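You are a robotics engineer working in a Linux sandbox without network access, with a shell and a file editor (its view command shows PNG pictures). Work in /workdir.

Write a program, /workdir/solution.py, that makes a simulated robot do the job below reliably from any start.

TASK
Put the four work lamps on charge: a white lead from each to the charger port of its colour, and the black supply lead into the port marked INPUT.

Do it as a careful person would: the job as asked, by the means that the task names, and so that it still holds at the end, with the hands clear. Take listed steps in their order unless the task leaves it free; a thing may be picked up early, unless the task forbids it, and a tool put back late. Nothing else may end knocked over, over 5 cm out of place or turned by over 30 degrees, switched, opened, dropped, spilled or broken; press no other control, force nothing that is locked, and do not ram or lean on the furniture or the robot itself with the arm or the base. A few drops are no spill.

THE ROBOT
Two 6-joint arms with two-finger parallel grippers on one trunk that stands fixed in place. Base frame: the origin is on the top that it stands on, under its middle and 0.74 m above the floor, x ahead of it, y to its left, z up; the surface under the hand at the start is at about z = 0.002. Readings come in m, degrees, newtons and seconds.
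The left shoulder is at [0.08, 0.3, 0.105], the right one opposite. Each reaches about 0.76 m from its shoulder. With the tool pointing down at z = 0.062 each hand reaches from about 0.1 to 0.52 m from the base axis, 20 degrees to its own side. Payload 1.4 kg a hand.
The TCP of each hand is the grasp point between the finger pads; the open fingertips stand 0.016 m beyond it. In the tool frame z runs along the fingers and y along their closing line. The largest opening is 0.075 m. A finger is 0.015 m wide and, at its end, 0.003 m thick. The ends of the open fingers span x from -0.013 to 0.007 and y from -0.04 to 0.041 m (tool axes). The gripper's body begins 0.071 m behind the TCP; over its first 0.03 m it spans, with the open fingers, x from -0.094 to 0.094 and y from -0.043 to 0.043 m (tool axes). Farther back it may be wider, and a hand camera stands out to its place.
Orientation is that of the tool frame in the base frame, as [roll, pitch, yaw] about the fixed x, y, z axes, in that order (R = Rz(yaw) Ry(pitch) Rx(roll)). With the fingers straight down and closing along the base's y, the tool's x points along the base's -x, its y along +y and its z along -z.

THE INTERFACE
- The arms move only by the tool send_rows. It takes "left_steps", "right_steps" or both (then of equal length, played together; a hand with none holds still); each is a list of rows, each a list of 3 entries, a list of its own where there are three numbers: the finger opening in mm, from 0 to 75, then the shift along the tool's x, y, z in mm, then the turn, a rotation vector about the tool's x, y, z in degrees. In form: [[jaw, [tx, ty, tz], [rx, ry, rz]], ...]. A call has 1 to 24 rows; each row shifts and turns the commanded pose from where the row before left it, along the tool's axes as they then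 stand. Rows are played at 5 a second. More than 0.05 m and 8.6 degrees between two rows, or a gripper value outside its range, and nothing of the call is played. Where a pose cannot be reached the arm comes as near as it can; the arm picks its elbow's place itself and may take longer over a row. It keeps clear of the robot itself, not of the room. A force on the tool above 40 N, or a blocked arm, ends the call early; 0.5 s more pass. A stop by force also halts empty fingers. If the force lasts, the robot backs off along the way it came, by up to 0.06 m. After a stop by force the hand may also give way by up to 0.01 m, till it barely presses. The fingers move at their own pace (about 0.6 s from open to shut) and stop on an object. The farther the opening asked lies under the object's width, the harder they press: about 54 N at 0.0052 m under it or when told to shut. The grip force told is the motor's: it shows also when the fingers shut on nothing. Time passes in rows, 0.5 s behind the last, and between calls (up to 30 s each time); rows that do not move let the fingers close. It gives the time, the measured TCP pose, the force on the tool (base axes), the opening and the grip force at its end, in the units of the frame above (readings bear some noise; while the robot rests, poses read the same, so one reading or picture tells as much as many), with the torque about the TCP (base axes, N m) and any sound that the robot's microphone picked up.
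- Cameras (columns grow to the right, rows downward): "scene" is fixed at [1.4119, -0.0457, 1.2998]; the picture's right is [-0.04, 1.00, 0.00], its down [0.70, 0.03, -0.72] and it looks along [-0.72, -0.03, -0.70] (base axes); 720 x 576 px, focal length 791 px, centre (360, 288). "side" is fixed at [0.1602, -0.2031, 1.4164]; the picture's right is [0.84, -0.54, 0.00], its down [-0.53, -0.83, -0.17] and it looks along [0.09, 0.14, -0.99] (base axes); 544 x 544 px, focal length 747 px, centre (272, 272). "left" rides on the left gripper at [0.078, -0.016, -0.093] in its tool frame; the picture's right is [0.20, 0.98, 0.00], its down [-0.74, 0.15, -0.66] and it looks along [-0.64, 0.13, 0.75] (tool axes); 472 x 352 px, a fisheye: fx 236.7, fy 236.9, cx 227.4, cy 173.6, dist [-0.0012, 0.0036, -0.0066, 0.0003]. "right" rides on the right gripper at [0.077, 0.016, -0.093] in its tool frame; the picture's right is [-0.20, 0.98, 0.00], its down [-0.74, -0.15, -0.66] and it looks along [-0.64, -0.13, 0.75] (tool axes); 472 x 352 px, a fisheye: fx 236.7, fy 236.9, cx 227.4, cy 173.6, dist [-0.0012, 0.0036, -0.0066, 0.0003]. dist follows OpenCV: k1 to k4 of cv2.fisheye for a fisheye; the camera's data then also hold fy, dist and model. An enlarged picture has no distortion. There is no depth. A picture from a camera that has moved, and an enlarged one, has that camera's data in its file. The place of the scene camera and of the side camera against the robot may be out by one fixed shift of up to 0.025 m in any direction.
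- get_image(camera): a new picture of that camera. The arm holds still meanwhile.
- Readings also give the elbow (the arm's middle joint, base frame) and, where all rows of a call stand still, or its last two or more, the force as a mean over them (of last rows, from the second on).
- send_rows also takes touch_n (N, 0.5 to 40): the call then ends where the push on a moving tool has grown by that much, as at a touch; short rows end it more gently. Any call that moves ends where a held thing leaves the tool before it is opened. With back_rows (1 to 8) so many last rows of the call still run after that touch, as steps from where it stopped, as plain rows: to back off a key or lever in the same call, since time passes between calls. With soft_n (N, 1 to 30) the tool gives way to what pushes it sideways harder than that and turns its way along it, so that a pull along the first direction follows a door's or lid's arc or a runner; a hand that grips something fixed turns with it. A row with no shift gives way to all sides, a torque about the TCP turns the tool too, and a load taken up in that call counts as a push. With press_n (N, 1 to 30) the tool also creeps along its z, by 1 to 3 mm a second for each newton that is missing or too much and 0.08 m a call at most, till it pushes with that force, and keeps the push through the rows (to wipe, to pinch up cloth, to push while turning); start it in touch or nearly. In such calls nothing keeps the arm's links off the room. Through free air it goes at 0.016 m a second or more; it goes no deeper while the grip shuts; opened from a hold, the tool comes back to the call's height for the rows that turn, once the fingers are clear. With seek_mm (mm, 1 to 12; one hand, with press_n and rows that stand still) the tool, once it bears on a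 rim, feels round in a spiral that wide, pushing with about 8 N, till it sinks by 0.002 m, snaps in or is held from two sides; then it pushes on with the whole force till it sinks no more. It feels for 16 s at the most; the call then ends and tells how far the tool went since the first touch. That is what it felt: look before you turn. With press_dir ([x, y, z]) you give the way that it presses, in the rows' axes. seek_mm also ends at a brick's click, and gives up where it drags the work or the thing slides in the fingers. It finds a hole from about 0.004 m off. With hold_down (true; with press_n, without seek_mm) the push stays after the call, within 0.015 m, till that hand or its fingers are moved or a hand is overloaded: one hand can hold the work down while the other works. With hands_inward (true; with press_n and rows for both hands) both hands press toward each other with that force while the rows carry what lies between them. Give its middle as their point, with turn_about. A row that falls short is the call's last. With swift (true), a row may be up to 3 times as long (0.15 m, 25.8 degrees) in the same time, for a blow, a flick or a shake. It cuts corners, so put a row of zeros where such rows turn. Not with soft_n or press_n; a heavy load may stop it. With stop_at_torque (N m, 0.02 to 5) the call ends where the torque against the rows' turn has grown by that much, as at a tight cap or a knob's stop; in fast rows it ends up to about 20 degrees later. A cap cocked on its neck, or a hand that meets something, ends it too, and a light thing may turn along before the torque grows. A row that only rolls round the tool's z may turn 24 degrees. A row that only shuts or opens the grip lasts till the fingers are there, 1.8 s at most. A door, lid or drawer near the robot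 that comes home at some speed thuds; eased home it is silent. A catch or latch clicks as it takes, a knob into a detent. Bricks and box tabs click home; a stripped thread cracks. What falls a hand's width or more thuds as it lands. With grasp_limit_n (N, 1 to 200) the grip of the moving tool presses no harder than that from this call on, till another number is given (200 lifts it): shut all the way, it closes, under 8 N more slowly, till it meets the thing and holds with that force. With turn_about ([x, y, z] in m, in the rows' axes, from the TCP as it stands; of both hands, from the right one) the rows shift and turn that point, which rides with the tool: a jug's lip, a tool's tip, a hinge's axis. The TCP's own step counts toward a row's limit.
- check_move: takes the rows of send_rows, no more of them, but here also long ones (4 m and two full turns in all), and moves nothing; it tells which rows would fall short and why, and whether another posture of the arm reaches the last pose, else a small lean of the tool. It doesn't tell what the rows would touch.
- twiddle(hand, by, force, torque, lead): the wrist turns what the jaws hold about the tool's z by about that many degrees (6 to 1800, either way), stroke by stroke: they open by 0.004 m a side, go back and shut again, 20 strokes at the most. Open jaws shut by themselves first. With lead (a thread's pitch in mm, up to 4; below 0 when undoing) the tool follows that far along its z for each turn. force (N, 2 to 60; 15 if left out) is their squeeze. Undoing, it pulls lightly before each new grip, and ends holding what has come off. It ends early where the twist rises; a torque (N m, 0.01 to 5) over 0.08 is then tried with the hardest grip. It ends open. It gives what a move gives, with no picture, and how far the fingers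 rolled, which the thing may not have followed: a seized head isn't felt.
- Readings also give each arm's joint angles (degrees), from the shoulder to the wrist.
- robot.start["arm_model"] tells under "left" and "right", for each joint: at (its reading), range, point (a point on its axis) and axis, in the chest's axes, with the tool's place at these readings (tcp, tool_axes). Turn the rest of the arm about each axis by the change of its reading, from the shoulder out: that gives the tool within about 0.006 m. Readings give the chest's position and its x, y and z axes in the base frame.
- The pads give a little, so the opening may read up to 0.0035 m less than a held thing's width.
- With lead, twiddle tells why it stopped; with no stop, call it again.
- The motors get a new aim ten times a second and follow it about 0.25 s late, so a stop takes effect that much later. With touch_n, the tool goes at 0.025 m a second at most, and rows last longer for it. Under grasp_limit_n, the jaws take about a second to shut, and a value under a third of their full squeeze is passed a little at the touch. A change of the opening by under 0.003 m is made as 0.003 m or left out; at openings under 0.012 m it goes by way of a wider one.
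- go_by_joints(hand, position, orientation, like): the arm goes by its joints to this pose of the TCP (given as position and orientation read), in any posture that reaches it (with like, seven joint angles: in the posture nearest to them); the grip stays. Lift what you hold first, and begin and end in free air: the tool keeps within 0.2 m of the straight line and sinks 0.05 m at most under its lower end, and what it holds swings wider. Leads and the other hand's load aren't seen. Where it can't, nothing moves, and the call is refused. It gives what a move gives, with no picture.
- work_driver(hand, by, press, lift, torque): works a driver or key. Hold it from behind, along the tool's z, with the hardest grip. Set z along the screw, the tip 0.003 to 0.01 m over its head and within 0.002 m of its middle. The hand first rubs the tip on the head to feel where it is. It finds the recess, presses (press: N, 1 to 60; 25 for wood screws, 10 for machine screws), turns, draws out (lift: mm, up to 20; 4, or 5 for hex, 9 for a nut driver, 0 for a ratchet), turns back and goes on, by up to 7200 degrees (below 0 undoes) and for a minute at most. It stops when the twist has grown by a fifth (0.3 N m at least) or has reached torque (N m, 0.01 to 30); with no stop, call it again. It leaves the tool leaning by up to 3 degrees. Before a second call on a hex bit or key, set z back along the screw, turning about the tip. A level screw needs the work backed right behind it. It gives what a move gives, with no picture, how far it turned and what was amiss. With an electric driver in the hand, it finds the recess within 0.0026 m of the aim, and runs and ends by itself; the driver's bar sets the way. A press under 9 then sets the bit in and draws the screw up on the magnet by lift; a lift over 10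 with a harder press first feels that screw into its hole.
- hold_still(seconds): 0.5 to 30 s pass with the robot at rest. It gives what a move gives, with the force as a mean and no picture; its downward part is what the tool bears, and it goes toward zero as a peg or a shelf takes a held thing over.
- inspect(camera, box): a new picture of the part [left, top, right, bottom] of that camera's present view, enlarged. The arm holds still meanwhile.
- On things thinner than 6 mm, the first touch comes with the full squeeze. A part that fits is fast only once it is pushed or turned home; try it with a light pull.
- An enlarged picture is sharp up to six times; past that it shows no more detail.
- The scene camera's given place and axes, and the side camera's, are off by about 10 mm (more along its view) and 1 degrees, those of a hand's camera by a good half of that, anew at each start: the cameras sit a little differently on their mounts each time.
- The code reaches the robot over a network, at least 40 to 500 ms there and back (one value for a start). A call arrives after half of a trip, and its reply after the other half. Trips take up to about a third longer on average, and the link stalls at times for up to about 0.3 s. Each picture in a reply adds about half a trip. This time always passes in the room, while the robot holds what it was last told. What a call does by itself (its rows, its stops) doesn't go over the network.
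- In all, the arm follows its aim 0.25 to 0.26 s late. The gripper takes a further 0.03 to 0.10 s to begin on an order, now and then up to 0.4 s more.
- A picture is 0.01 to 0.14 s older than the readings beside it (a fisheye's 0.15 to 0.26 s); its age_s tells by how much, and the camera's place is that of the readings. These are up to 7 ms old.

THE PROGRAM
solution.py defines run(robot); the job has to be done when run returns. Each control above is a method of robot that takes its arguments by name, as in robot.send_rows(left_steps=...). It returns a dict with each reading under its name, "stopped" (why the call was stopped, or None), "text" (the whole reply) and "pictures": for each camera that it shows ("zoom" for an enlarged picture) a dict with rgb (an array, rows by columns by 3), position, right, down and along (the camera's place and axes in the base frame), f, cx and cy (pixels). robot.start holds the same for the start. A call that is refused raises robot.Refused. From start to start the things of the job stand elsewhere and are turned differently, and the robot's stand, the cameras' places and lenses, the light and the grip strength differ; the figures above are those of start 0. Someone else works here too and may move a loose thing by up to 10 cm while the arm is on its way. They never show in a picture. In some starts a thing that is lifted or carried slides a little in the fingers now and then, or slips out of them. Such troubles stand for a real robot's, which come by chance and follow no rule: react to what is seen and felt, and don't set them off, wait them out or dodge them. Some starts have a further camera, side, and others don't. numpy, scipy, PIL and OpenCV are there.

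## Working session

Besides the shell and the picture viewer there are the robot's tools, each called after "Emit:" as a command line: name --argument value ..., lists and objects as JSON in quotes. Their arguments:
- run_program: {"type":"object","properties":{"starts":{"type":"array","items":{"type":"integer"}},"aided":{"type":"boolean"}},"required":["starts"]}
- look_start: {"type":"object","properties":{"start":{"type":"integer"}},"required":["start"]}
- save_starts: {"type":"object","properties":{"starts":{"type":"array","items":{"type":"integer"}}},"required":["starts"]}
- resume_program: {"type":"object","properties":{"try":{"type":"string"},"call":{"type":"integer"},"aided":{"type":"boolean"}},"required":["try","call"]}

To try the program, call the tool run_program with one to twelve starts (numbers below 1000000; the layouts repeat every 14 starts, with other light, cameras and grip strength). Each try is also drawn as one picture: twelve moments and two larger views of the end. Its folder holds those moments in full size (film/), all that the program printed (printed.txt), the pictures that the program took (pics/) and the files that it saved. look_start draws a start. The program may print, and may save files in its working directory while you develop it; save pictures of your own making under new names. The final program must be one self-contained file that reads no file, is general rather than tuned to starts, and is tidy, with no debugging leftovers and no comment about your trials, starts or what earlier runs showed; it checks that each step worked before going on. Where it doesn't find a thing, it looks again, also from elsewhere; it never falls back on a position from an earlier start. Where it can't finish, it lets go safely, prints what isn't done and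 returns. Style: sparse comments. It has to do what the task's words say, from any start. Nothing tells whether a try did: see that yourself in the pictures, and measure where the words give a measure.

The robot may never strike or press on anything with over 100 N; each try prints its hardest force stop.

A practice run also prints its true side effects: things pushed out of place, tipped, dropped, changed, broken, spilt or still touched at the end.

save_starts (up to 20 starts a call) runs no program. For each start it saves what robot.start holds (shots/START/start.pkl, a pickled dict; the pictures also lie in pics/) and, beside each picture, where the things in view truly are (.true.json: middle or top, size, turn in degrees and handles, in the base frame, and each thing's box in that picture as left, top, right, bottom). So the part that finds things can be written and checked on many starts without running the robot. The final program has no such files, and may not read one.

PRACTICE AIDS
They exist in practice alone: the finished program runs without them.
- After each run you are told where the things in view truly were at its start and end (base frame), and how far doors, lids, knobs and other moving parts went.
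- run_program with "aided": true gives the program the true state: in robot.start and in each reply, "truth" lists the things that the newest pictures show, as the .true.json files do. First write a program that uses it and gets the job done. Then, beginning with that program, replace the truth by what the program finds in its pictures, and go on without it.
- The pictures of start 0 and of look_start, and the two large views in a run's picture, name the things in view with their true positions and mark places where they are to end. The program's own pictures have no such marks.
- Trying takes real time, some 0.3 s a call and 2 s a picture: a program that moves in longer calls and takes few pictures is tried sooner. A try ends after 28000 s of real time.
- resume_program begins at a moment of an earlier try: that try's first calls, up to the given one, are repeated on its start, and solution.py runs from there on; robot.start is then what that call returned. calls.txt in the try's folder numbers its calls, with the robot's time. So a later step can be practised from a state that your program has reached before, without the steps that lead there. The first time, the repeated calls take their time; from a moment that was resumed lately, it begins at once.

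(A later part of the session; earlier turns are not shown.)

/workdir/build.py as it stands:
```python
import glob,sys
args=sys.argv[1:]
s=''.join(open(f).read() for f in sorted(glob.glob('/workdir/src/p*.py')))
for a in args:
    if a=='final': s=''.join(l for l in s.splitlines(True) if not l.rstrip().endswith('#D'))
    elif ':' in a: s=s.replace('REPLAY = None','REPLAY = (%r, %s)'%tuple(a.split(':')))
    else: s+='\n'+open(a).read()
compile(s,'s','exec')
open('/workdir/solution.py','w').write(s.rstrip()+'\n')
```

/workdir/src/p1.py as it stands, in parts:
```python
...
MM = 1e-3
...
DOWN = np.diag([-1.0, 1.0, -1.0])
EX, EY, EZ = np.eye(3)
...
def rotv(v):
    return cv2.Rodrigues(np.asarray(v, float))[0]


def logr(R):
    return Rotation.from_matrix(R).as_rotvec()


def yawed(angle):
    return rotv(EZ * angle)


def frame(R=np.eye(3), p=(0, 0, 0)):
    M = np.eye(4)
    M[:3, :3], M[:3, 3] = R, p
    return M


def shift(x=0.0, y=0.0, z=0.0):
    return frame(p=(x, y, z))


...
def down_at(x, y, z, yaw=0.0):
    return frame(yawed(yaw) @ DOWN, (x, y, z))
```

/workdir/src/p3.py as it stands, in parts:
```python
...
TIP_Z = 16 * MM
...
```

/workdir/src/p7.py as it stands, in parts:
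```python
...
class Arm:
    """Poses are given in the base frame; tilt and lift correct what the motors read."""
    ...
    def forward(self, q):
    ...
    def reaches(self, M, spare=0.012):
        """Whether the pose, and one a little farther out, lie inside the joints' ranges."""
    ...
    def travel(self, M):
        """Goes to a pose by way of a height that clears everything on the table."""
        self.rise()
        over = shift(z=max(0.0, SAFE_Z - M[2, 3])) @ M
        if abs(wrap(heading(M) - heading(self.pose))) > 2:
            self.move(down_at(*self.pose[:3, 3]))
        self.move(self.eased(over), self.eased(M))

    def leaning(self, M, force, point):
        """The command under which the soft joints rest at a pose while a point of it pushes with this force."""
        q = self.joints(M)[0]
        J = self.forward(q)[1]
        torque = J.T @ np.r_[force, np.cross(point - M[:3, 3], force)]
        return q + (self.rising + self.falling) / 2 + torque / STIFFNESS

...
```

View /workdir/runs/022_start32/film.png

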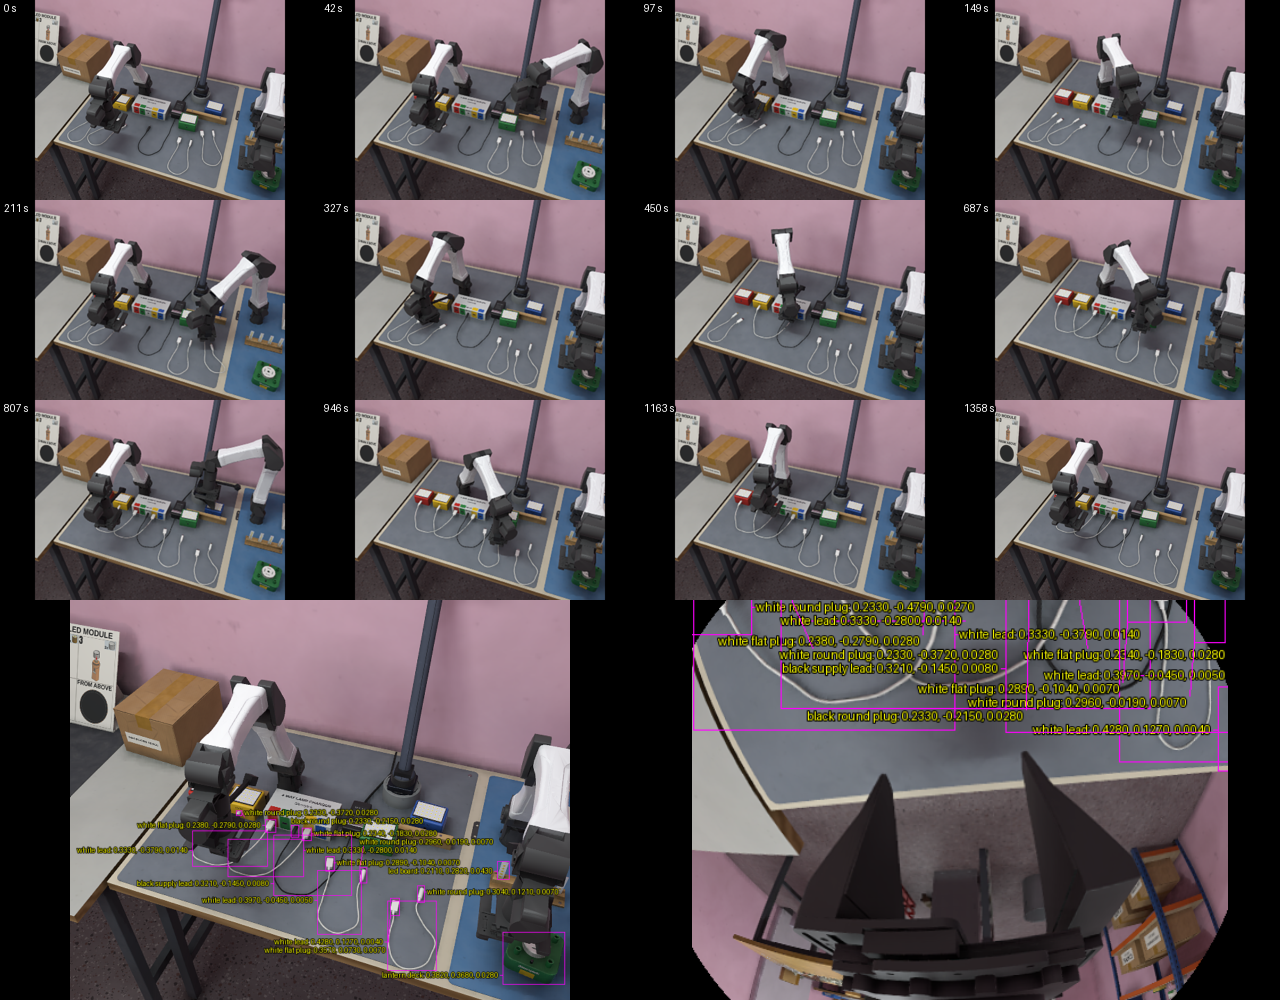

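```bash
cd /workdir && cat > e7.py <<'E'
def run(robot):
    arm = Arm(robot, "right")
    def ok(arm, M):
        at = arm.command
        row = [[20.0, (at[:3, :3].T @ (M[:3, 3] - at[:3, 3]) / MM).tolist(), np.degrees(logr(at[:3, :3].T @ M[:3, :3])).tolist()]]
        t = robot.check_move(**{arm.side + "_steps": row})["text"]
        return "fall short" not in t, t
    def most(tool, point):
        lo, hi, why = 4.0, 44.0, ''
        if not arm.reaches(tool, 0.001): return 'x'
        for _ in range(5):
            F = (lo + hi) / 2
            good, t = ok(arm, arm.forward(arm.leaning(tool, -F * EX, point))[0])
            if good: lo = F
            else: hi, why = F, ('b' if 'body' in t else 'j' if 'joint' in t else '?')
        return '%d%s' % (lo, why)
    arm.travel(down_at(0.28, -0.25, 0.08))
    for y in (-0.279, -0.179):
        for back, below in ((17, 4.7), (24, 4.7), (35, 4.7), (17, 18), (35, 18)):
            out = []
            for pitch in (-5, 0, 5, 10, 15):
                p = np.array([0.224 + back * MM, y, 0.028])
                tool = frame(rotv(EY * np.radians(pitch)) @ DOWN, p) @ shift(z=below * MM - TIP_Z)
                out.append(most(tool, p))
            print(y, 'back', back, 'below', below, out)
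        for yaw in (-90, -60, 60, 90):
            out = []
            for pitch in (-10, 0, 10):
                p = np.array([0.224 + 0.031, y, 0.028])
                tool = frame(rotv(EY * np.radians(pitch)) @ yawed(np.radians(yaw)) @ DOWN, p) @ shift(z=4 * MM - TIP_Z)
                out.append(most(tool, p))
            print(y, 'yaw', yaw, out)
    arm.travel(arm.park)
    arm = Arm(robot, "left")
    arm.travel(down_at(0.12, 0.11, 0.12, -1.5))
    for x, y in ((0.089, 0.089), (0.075, 0.085), (0.08, 0.11), (0.08, 0.13), (0.07, 0.15)):
      for yaw in (-0.4, 0, 0.4):
        out = []
        for aside, lean in ((0, 0), (15, 0), (-15, 0), (0, 0.2), (0, -0.2), (15, 0.2), (15, -0.2)):
            M = down_at(x, y, 0.055, yaw - np.pi / 2) @ shift(aside * MM) @ frame(rotv(EY * lean))
            at = arm.command
            row = [[75.0, (at[:3, :3].T @ (M[:3, 3] - at[:3, 3]) / MM).tolist(), np.degrees(logr(at[:3, :3].T @ M[:3, :3])).tolist()]]
            t = robot.check_move(left_steps=row)["text"]
            out.append('ok' if 'fall short' not in t else ('b' if 'body' in t else 'j') + t.split('short by ')[1][2:5])
        print(x, y, yaw, out)
E
python build.py e7.py
```

```text
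(no output)
```

Emit:
run_program --starts '[4]'

```text
start 4: the program ran to its end; ended at 132 s after 478 calls; force stops 0; side effects: none; picture: runs/023_start4/film.png
truly, at the start (base frame, m): white lead middle [0.417, -0.486, 0.004]; white flat plug middle [0.33, -0.431, 0.007], turned 66.0 degrees; white round plug middle [0.304, -0.475, 0.007], turned 73.0 degrees; white lead middle [0.405, -0.38, 0.004]; white flat plug middle [0.326, -0.307, 0.007], turned 59.0 degrees; white round plug middle [0.299, -0.353, 0.007], turned 62.0 degrees; white lead middle [0.419, 0.008, 0.004]; white flat plug middle [0.315, -0.024, 0.007], turned 93.0 degrees; white round plug middle [0.312, 0.03, 0.007], turned 93.0 degrees; white lead middle [0.331, 0.128, 0.004]; white flat plug middle [0.241, 0.066, 0.007], turned 110.0 degrees; white round plug middle [0.222, 0.117, 0.007], turned 110.0 degrees; black supply lead middle [0.348, -0.124, 0.004]; black round plug middle [0.297, -0.184, 0.007], turned 86.0 degrees; lantern deck middle [0.382, 0.368, 0.028], turned 82.0 degrees; led board middle [0.211, 0.282, 0.043], turned 90.0 degrees
truly, at the end (base frame, m): white lead middle [0.417, -0.486, 0.004]; white flat plug middle [0.33, -0.431, 0.007], turned 66.0 degrees; white round plug middle [0.304, -0.475, 0.007], turned 73.0 degrees; white lead middle [0.405, -0.38, 0.004]; white flat plug middle [0.326, -0.307, 0.007], turned 59.0 degrees; white round plug middle [0.299, -0.353, 0.007], turned 62.0 degrees; white lead middle [0.419, 0.008, 0.004]; white flat plug middle [0.315, -0.024, 0.007], turned 93.0 degrees; white round plug middle [0.312, 0.03, 0.007], turned 93.0 degrees; white lead middle [0.331, 0.128, 0.004]; white flat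 plug middle [0.241, 0.066, 0.007], turned 110.0 degrees; white round plug middle [0.222, 0.117, 0.007], turned 110.0 degrees; black supply lead middle [0.348, -0.124, 0.004]; black round plug middle [0.297, -0.184, 0.007], turned 86.0 degrees; blue work lamp middle [0.085, 0.089, 0.028], turned 87.0 degrees; green work lamp middle [0.21, -0.011, 0.028], turned 93.0 degrees
-0.279 back 17 below 4.7 ['9b', '16b', '17b', '17j', '16j']
-0.279 back 24 below 4.7 ['11b', '19b', '19b', '17j', '16j']
-0.279 back 35 below 4.7 ['17b', '20b', '20j', '17j', '15j']
-0.279 back 17 below 18 ['6b', '12b', '19b', '20b', '20j']
-0.279 back 35 below 18 ['12b', '20b', '21b', '21j', '19j']
-0.279 yaw -90 ['9b', '12b', '14b']
-0.279 yaw -60 ['10b', '12b', '14b']
-0.279 yaw 60 ['12b', '15b', '15b']
-0.279 yaw 90 ['10b', '12b', '14b']
-0.179 back 17 below 4.7 ['21b', '21b', '22j', '20j', '17j']
-0.179 back 24 below 4.7 ['21b', '22b', '22j', '20j', '17j']
-0.179 back 35 below 4.7 ['22b', '24b', '21j', '19j', '16j']
-0.179 back 17 below 18 ['22b', '22b', '24b', '24j', '21j']
-0.179 back 35 below 18 ['25b', '25b', '26j', '22j', '20j']
-0.179 yaw -90 ['11b', '15b', '17j']
-0.179 yaw -60 ['15b', '20b', '17j']
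-0.179 yaw 60 ['20b', '27j', '20j']
-0.179 yaw 90 ['19b', '29j', '21j']
0.089 0.089 -0.4 ['ok', 'ok', 'b02 ', 'b017', 'ok', 'b006', 'ok']
0.089 0.089 0 ['ok', 'ok', 'ok', 'b006', 'ok', 'b005', 'ok']
0.089 0.089 0.4 ['ok', 'ok', 'ok', 'ok', 'ok', 'ok', 'ok']
0.075 0.085 -0.4 ['b012', 'ok', 'b032', 'b03 ', 'ok', 'b016', 'ok']
0.075 0.085 0 ['b005', 'ok', 'b008', 'b014', 'ok', 'b014', 'ok']
0.075 0.085 0.4 ['ok', 'ok', 'ok', 'ok', 'ok', 'ok', 'ok']
0.08 0.11 -0.4 ['ok', 'ok', 'ok', 'b005', 'ok', 'ok', 'ok']
0.08 0.11 0 ['ok', 'ok', 'ok', 'b008', 'ok', 'b004', 'b004']
0.08 0.11 0.4 ['ok', 'ok', 'ok', 'ok', 'ok', 'ok', 'ok']
0.08 0.13 -0.4 ['ok', 'ok', 'ok', 'ok', 'ok', 'ok', 'ok']
0.08 0.13 0 ['ok', 'ok', 'ok', 'ok', 'b007', 'ok', 'b02 ']
0.08 0.13 0.4 ['ok', 'ok', 'ok', 'ok', 'ok', 'ok', 'ok']
0.07 0.15 -0.4 ['ok', 'b009', 'ok', 'ok', 'b017', 'ok', 'b024']
0.07 0.15 0 ['b006', 'b02 ', 'ok', 'ok', 'b026', 'ok', 'b036']
0.07 0.15 0.4 ['ok', 'ok', 'ok', 'ok', 'ok', 'ok', 'ok']
```

```bash
cd /workdir && ls && wc -l src/*.py && cat build.py
```

```text
X2.pkl
__pycache__
build.py
cal.py
camcal.pkl
dev.py
dv.py
e1.py
e2.py
e3.py
e4.py
e5.py
e6.py
e7.py
fing.pkl
fl.pkl
fm.pkl
fp.pkl
kin.py
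lag_021_start2.pkl
lag_021_start3.pkl
lg.sh
mont.py
mounts.pkl
old
pics
runs
shots
sm.sh
solution.py
src
start0
t10.py
t11.py
t12.py
t13.py
t14.py
t15.py
t16.py
t17.py
t18.py
t19.py
t20.py
t21.py
t22.py
t23.py
t24.py
t25.py
t26.py
t27.py
t28.py
t29.py
t30.py
t31.py
t32.py
t33.py
t34.py
t35.py
t36.py
t37.py
t38.py
t39.py
t40.py
t41.py
v
vw.py
w.pkl
   44 src/p0.py
  108 src/p1.py
  196 src/p2.py
   55 src/p3.py
  235 src/p4.py
  137 src/p5.py
   77 src/p6.py
  230 src/p7.py
  259 src/p8.py
  469 src/p9.py
 1810 total
import glob,sys
args=sys.argv[1:]
s=''.join(open(f).read() for f in sorted(glob.glob('/workdir/src/p*.py')))
for a in args:
    if a=='final': s=''.join(l for l in s.splitlines(True) if not l.rstrip().endswith('#D'))
    elif ':' in a: s=s.replace('REPLAY = None','REPLAY = (%r, %s)'%tuple(a.split(':')))
    else: s+='\n'+open(a).read()
compile(s,'s','exec')
open('/workdir/solution.py','w').write(s.rstrip()+'\n')
```

```bash
cd /workdir && cat src/p0.py src/p1.py src/p7.py
```

```text
import os, pickle, sys, traceback, time  #D
KEPT = []; NOTE = ['']; CLOCK = [0.0, 0]; REPLAY = None; OUT = ['.']  #D
def log(*a, lv=1):  #D
    import numpy as np  #D
    with np.printoptions(precision=2, suppress=True, linewidth=250):  #D
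        s = '%6.1f %3d ' % tuple(CLOCK) + ' '.join(('%.3g' % x if isinstance(x, float) else str(x)) for x in a)  #D
    with open(OUT[0] + '/log.txt', 'a') as f: f.write(('   .' if lv > 1 else '') + s + '\n')  #D
def keep(arm, view, pic, box):  #D
    os.makedirs(OUT[0] + '/k', exist_ok=True); n = CLOCK[1]; view.n = n  #D
    who = '/'.join(f.name for f in traceback.extract_stack()[-5:-2])  #D
    pickle.dump(dict(pose=view.pose, side=arm.side, mount=arm.mount, nominal=arm.nominal, read=arm.read, q=arm.q, gap=arm.gap, box=box, who=who, note=NOTE[0], t=arm.reply['t']), open(OUT[0] + '/k/%03d.pkl' % n, 'wb'))  #D
    log('pic', n, arm.side, who, lv=2)  #D
def untape(path):  #D
    import cv2  #D
    name, given, reply = pickle.load(open(path, 'rb'))  #D
    for p in reply.get('pictures', {}).values(): p['rgb'] = cv2.imdecode(p['rgb'], -1)  #D
    return name, given, reply  #D
class Tape:  #D
    def __init__(self, robot):  #D
        self._robot = robot; self.Refused = robot.Refused; os.makedirs(OUT[0] + '/tape', exist_ok=True); CLOCK[:] = 0.0, -1  #D
        self.start = self._call('start', {})  #D
    def _call(self, name, given):  #D
        import cv2  #D
        CLOCK[1] += 1; n = CLOCK[1]; path = OUT[0] + '/tape/%03d.pkl' % n  #D
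        if REPLAY and n <= REPLAY[1]:  #D
            src = '/workdir/runs/%s/tape/%03d.pkl' % (REPLAY[0], n); was, _, reply = untape(src)  #D
            if was != name: raise SystemExit('tape differs at %d: %s, not %s' % (n, was, name))  #D
            if not os.path.lexists(path): os.symlink(os.path.realpath(src), path)  #D
        else:  #D
            try: reply = self._robot.start if name == 'start' else getattr(self._robot, name)(**given)  #D
            except self.Refused as e: reply = dict(refused=str(e)); log('REFUSED', name, e)  #D
            pics = {k: dict(p, rgb=cv2.imencode('.png', p['rgb'])[1]) for k, p in reply.get('pictures', {}).items()}  #D
            pickle.dump((name, given, dict(reply, pictures=pics)), open(path, 'wb'))  #D
        if 'refused' in reply: raise self.Refused(reply['refused'])  #D
        CLOCK[0] = reply.get('t', CLOCK[0])  #D
        return reply  #D
    def __getattr__(self, name):  #D
        return lambda **given: self._call(name, given)  #D
def S6(x):  #D
    import numpy as np  #D
    return np.r_[np.degrees(x[:3]), x[3:] * 1000]  #D
def P3(M):  #D
    import numpy as np  #D
    return '(%.0f %.0f %.0f, %.0f)' % (*(M[:3, 3] * 1000), np.degrees(np.arctan2(M[1, 0], M[0, 0])))  #D
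"""Plugs the four work lamps and the supply lead into the charger."""
import functools
import itertools
import math

import cv2
import numpy as np
from scipy import ndimage, optimize, sparse
from scipy.sparse import csgraph
from scipy.spatial.transform import Rotation

MM = 1e-3
TABLE_Z, TOP_Z = 2 * MM, 54 * MM
DOWN = np.diag([-1.0, 1.0, -1.0])
EX, EY, EZ = np.eye(3)


# ---------------------------------------------------------------- geometry

def rotv(v):
    return cv2.Rodrigues(np.asarray(v, float))[0]


def logr(R):
    return Rotation.from_matrix(R).as_rotvec()


def yawed(angle):
    return rotv(EZ * angle)


def frame(R=np.eye(3), p=(0, 0, 0)):
    M = np.eye(4)
    M[:3, :3], M[:3, 3] = R, p
    return M


def shift(x=0.0, y=0.0, z=0.0):
    return frame(p=(x, y, z))


def inv(M):
    return frame(M[:3, :3].T, -M[:3, :3].T @ M[:3, 3])


def apply(M, P):
    return np.asarray(P, float) @ M[:3, :3].T + M[:3, 3]


def nudge(M, x):
    """M turned by x[:3] and shifted by x[3:] in its own axes."""
    return M @ frame(rotv(x[:3]), x[3:])


def offset(A, B):
    D = inv(A) @ B
    return np.r_[logr(D[:3, :3]), D[:3, 3]]


def heading(M):
    return np.arctan2(M[1, 0], M[0, 0])


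def level(M, z):
    return frame(yawed(heading(M)), (M[0, 3], M[1, 3], z))


def unit(v):
    v = np.asarray(v, float)
    return v / (np.linalg.norm(v, axis=-1, keepdims=True) + 1e-12)


def dist(a, b):
    return np.linalg.norm(np.asarray(a) - np.asarray(b), axis=-1)


def wrap(a):
    return (a + np.pi) % (2 * np.pi) - np.pi


def line(a, b, n):
    """n samples of a straight edge given in mm: rows of point and direction."""
    a, b = np.array(a, float) * MM, np.array(b, float) * MM
    s = (np.arange(n)[:, None] + 0.5) / n
    return np.hstack([a + s * (b - a), np.tile(unit(b - a), (n, 1))])


def within(polygon, points, margin=0.0):
    """Whether points lie in a convex polygon, as cv2.convexHull orders it."""
    inside = True
    for corner, side in zip(polygon, unit(np.roll(polygon, -1, 0) - polygon)):
        inside = inside & (side[0] * (points[..., 1] - corner[1]) - side[1] * (points[..., 0] - corner[0]) > -margin)
    return inside


def patch(M, x, y, z=0.0):
    """Corners of a rectangle of a frame, given by its ranges in mm."""
    return apply(M, np.array([(a, b, z) for a in x for b in y]) * MM)


def block(M, x, y, z):
    return np.vstack([patch(M, x, y, height) for height in z])


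def down_at(x, y, z, yaw=0.0):
    return frame(yawed(yaw) @ DOWN, (x, y, z))


# ---------------------------------------------------------------- arms

JOINTS = [0, 1, 3, 4, 5, 6]
STIFFNESS = np.array([80, 80, 80, 10, 10, 10.0])
SAFE_Z = 0.082


class Stuck(Exception):
    """A step could not be done."""


class Arm:
    """Poses are given in the base frame; tilt and lift correct what the motors read."""

    def __init__(self, robot, side):
        self.robot, self.side = robot, side
        model, chest = robot.start["arm_model"][side], np.array(robot.start["chest position"])
        self.home = np.radians(model["at"])[JOINTS]
        self.limits = np.radians(model["range"])[JOINTS]
        self.points = np.array(model["point"])[JOINTS] + chest
        self.axes = unit(np.array(model["axis"])[JOINTS])
        self.rest = frame(Rotation.from_matrix(np.array(model["tool_axes"]).T).as_matrix(), model["tcp"] + chest)
        self.rising = np.radians([0.3, 0.85, 0.6, 0.55, 0.55, 0.7])
        self.falling = -np.radians([0.3, 1.15, 1.0, 0.6, 0.55, 0.7])
        self.tilt, self.lift = np.eye(3), 0.0
        self.jaw, self.adrift, self.heard = 75.0, False, ""
        self.take(robot.start)
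        self.command, self.park = self.read.copy(), self.read.copy()
        self.lens = Lens(robot.start["pictures"][side])
        self.mount = self.nominal = inv(self.read) @ told_pose(robot.start["pictures"][side])

    def take(self, reply):
        side = self.side
        self.read = frame(Rotation.from_euler("xyz", reply[side + "_orientation"], degrees=True).as_matrix(),
                          reply[side + "_position"])
        self.q = self.solve(self.read, np.radians(reply[side + "_joint angles"])[JOINTS])[0]
        self.gap, self.force = reply[side + "_finger_gap"], np.array(reply[side + "_ft_force"])
        self.reply = reply

    @property
    def pose(self):
        return frame(self.tilt @ self.read[:3, :3], self.read[:3, 3] + EZ * self.lift)

    def trim(self, view, top):
        """Corrects the readings, and the view, by a lamp's or the charger's level top; gives its corrected pose."""
        before = self.pose
        self.tilt = rotv(np.cross(top[:3, 2], EZ)) @ self.tilt
        self.lift += TOP_Z - (self.pose @ inv(before) @ top)[2, 3]
        view.pose = self.pose @ inv(before) @ view.pose
        log("trim", self.side, np.degrees(logr(self.tilt)), self.lift / MM, lv=2)  #D
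        return self.pose @ inv(before) @ top

    def forward(self, q):
        M, points, axes = np.eye(4), [], []
        for point, axis, turn in zip(self.points, self.axes, q - self.home):
            points.append(apply(M, point))
            axes.append(M[:3, :3] @ axis)
            R = rotv(axis * turn)
            M = M @ frame(R, point - R @ point)
        M, axes = M @ self.rest, np.array(axes)
        return M, np.vstack([np.cross(axes, M[:3, 3] - points).T, axes.T])

    def solve(self, M, q):
        q, scale = q.copy(), np.array([1, 1, 1, 0.2, 0.2, 0.2])
        for _ in range(40):
            at, J = self.forward(q)
            e = np.r_[M[:3, 3] - at[:3, 3], logr(M[:3, :3] @ at[:3, :3].T)] * scale
            if np.abs(e).max() < 2e-6:
                break
            J = J * scale[:, None]
            step = np.linalg.solve(J.T @ J + 1e-5 * np.eye(6), J.T @ e)
            q += step * min(1, 0.3 / np.abs(step).max())
        return q, np.abs(e).max()

    def joints(self, M, q=None):
        read = frame(self.tilt.T @ M[:3, :3], M[:3, 3] - EZ * self.lift)
        return self.solve(read, self.q if q is None else q)

    def reaches(self, M, spare=0.012):
        """Whether the pose, and one a little farther out, lie inside the joints' ranges."""
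        out = unit((M[:3, 3] - self.points[0]) * [1, 1, 0]) * spare
        for target in (M, shift(*out) @ M):
            q, miss = self.joints(target, self.home)
            if miss > 1e-4 or (q < self.limits[:, 0] + 0.02).any() or (q > self.limits[:, 1] - 0.02).any():
                return False
        return True

    def leant(self, M):
        """The pose with the fingers leaning outward as little as brings it in reach, or None."""
        axis = np.cross(unit((M[:3, 3] - self.points[0]) * [1, 1, 0]), EZ)
        poses = (frame(rotv(axis * angle) @ M[:3, :3], M[:3, 3]) for angle in np.arange(0, 0.55, 0.03))
        return next((pose for pose in poses if self.reaches(pose, 0.004)), None)

    def eased(self, M):
        pose = self.leant(M)
        return M if pose is None else pose

    def rows(self, poses):
        rows, at = [], self.command
        for M in poses:
            move, turn = M[:3, 3] - at[:3, 3], logr(M[:3, :3] @ at[:3, :3].T)
            n = int(max(np.linalg.norm(move) / 0.048, np.linalg.norm(turn) / 0.145)) + 1
            R = at[:3, :3]
            for _ in range(n):
                rows.append([float(self.jaw), (R.T @ move / n / MM).tolist(), np.degrees(R.T @ turn / n).tolist()])
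                R = rotv(turn / n) @ R
            at = M
        return rows

    def allows(self, qs):
        """Whether the arm's own checks let these commands through."""
        rows = self.rows([self.forward(q)[0] for q in qs])
        text = self.robot.check_move(**{self.side + "_steps": rows[:24]})["text"]
        if "fall short" in text: log("short", text)  #D
        return "fall short" not in text

    def send(self, poses):
        rows, self.command = self.rows(poses), poses[-1]
        self.heard = ""
        for i in range(0, len(rows), 24):
            self.take(self.robot.send_rows(**{self.side + "_steps": rows[i:i + 24]}))
            self.heard += str(self.reply.get("heard", ""))
            if "heard" in self.reply: log("heard", self.reply["heard"])  #D
            if self.reply["stopped"] or "out of reach" in self.reply["text"]:
                self.command = self.read.copy()
                self.adrift |= "now the measured" not in str(self.reply["stopped"])
                log("STOPPED", self.side, self.reply["stopped"], [k + str(v) for k, v in self.reply.items() if "reach" in k], self.force, self.gap)  #D
                return False
        return True

    def drive(self, qs):
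        return self.send([self.forward(q)[0] for q in qs])

    def relax(self):
        self.drive([self.q + (self.rising + self.falling) / 2] * 2)

    def rise(self, z=SAFE_Z):
        """Goes straight up into free air; after a hard push or a stop it sets the commanded pose anew there."""
        if self.pose[2, 3] < z - 0.008:
            self.move(self.eased(shift(z=z - self.pose[2, 3]) @ self.pose), free=False)
        if self.adrift:
            angles = Rotation.from_matrix(self.read[:3, :3]).as_euler("xyz", degrees=True)
            self.command, self.adrift = shift(z=0.008) @ self.read, False
            self.take(self.robot.go_by_joints(hand=self.side, position=self.command[:3, 3].tolist(),
                                              orientation=angles.tolist(), like=self.reply[self.side + "_joint angles"]))

    def travel(self, M):
        """Goes to a pose by way of a height that clears everything on the table."""
        self.rise()
        over = shift(z=max(0.0, SAFE_Z - M[2, 3])) @ M
        if abs(wrap(heading(M) - heading(self.pose))) > 2:
            self.move(down_at(*self.pose[:3, 3]))
        self.move(self.eased(over), self.eased(M))

    def leaning(self, M, force, point):
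        """The command under which the soft joints rest at a pose while a point of it pushes with this force."""
        q = self.joints(M)[0]
        J = self.forward(q)[1]
        torque = J.T @ np.r_[force, np.cross(point - M[:3, 3], force)]
        return q + (self.rising + self.falling) / 2 + torque / STIFFNESS

    def path(self, stops, step):
        """Joint angles along straight lines through the stops."""
        at, qs = self.pose, [self.q]
        for M in stops:
            if len(qs) > 1 and np.allclose(M, at):
                continue
            move, turn = M[:3, 3] - at[:3, 3], logr(M[:3, :3] @ at[:3, :3].T)
            n = int(max(np.linalg.norm(move) / step, np.linalg.norm(turn) / (4 * step))) + 1
            for k in np.arange(1, n + 1) / n:
                q, miss = self.joints(frame(rotv(turn * k) @ at[:3, :3], at[:3, 3] + move * k), qs[-1])
                if miss > 0.004:
                    raise Stuck("a pose is out of reach")
                qs.append(np.clip(q, self.limits[:, 0] + 0.02, self.limits[:, 1] - 0.02))
            at = M
        return qs

    def lead(self, qs):
        """The path's commands: each joint is led by its friction, on the side that it moves to."""
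        middle, band = (self.rising + self.falling) / 2, (self.rising - self.falling) / 2
        side, out = np.zeros(6), []
        for a, b in zip(qs, qs[1:]):
            side = np.where(np.abs(b - a) > [6e-4, 6e-4, 6e-4, 1e-3, 1e-3, 3e-3], np.sign(b - a), side)
            out.append(b + middle + band * side)
        return out, side

    def move(self, *stops, step=0.03, free=True):
        """Goes through the stops and comes to rest; in free air it learns the joints' friction."""
        qs = self.path(stops, step)
        commands, side = self.lead(qs)
        if not self.drive(commands + commands[-1:] * 2 + [qs[-1] + (self.rising + self.falling) / 2]):
            raise Stuck("a move was cut short")
        if free:
            short = np.clip(qs[-1] - self.q, -0.006, 0.006) * np.where(np.abs(qs[-1] - qs[0]) > 0.005, 0.7, 0.35)
            self.rising = np.clip(self.rising + short * (side > 0), -0.01, 0.05)
            self.falling = np.clip(self.falling + short * (side < 0), -0.05, 0.01)
        log("move", self.side, stops[-1][:3, 3] / MM, "err", (self.pose[:3, 3] - stops[-1][:3, 3]) / MM, np.degrees(self.q - qs[-1]), np.degrees(qs[-1] - qs[0]), lv=2)  #D

    def grip(self, jaw):
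        self.jaw = jaw
        self.send([self.command] * 2)

    def calibrate(self):
        """Finds where the hand's camera truly sits."""
        side, best = np.sign(self.park[1, 3]), 0.0
        for x, y in ((0.33, 0.2), (0.3, 0.1), (0.3, 0.26)):
            self.travel(down_at(x, side * y, SAFE_Z))
            shots = []
            for jaw in (66, 20):
                self.grip(jaw)
                shots.append((self.look(patch(self.pose, (-25, 18), (-48, 48), 10)), self.gap))
            mount, quality = find_mount(shots, self.nominal)
            log("mount", self.side, S6(offset(self.nominal, mount)), quality)  #D
            if quality > best:
                self.mount, best = mount, quality
            if best > 0.85:
                break
        self.jaw = 75

    def look(self, points):
        """An enlarged picture that shows these points of the base frame, as far as the camera can."""
        camera = self.pose @ self.mount
        box = self.lens.box(apply(inv(camera), points))
        pic = self.robot.inspect(camera=self.side, box=box)["pictures"]["zoom"]
        view = View(pic, camera)
        view.covers = finger_covers(self.mount, self.gap)
        keep(self, view, pic, box)  #D
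        return view
```

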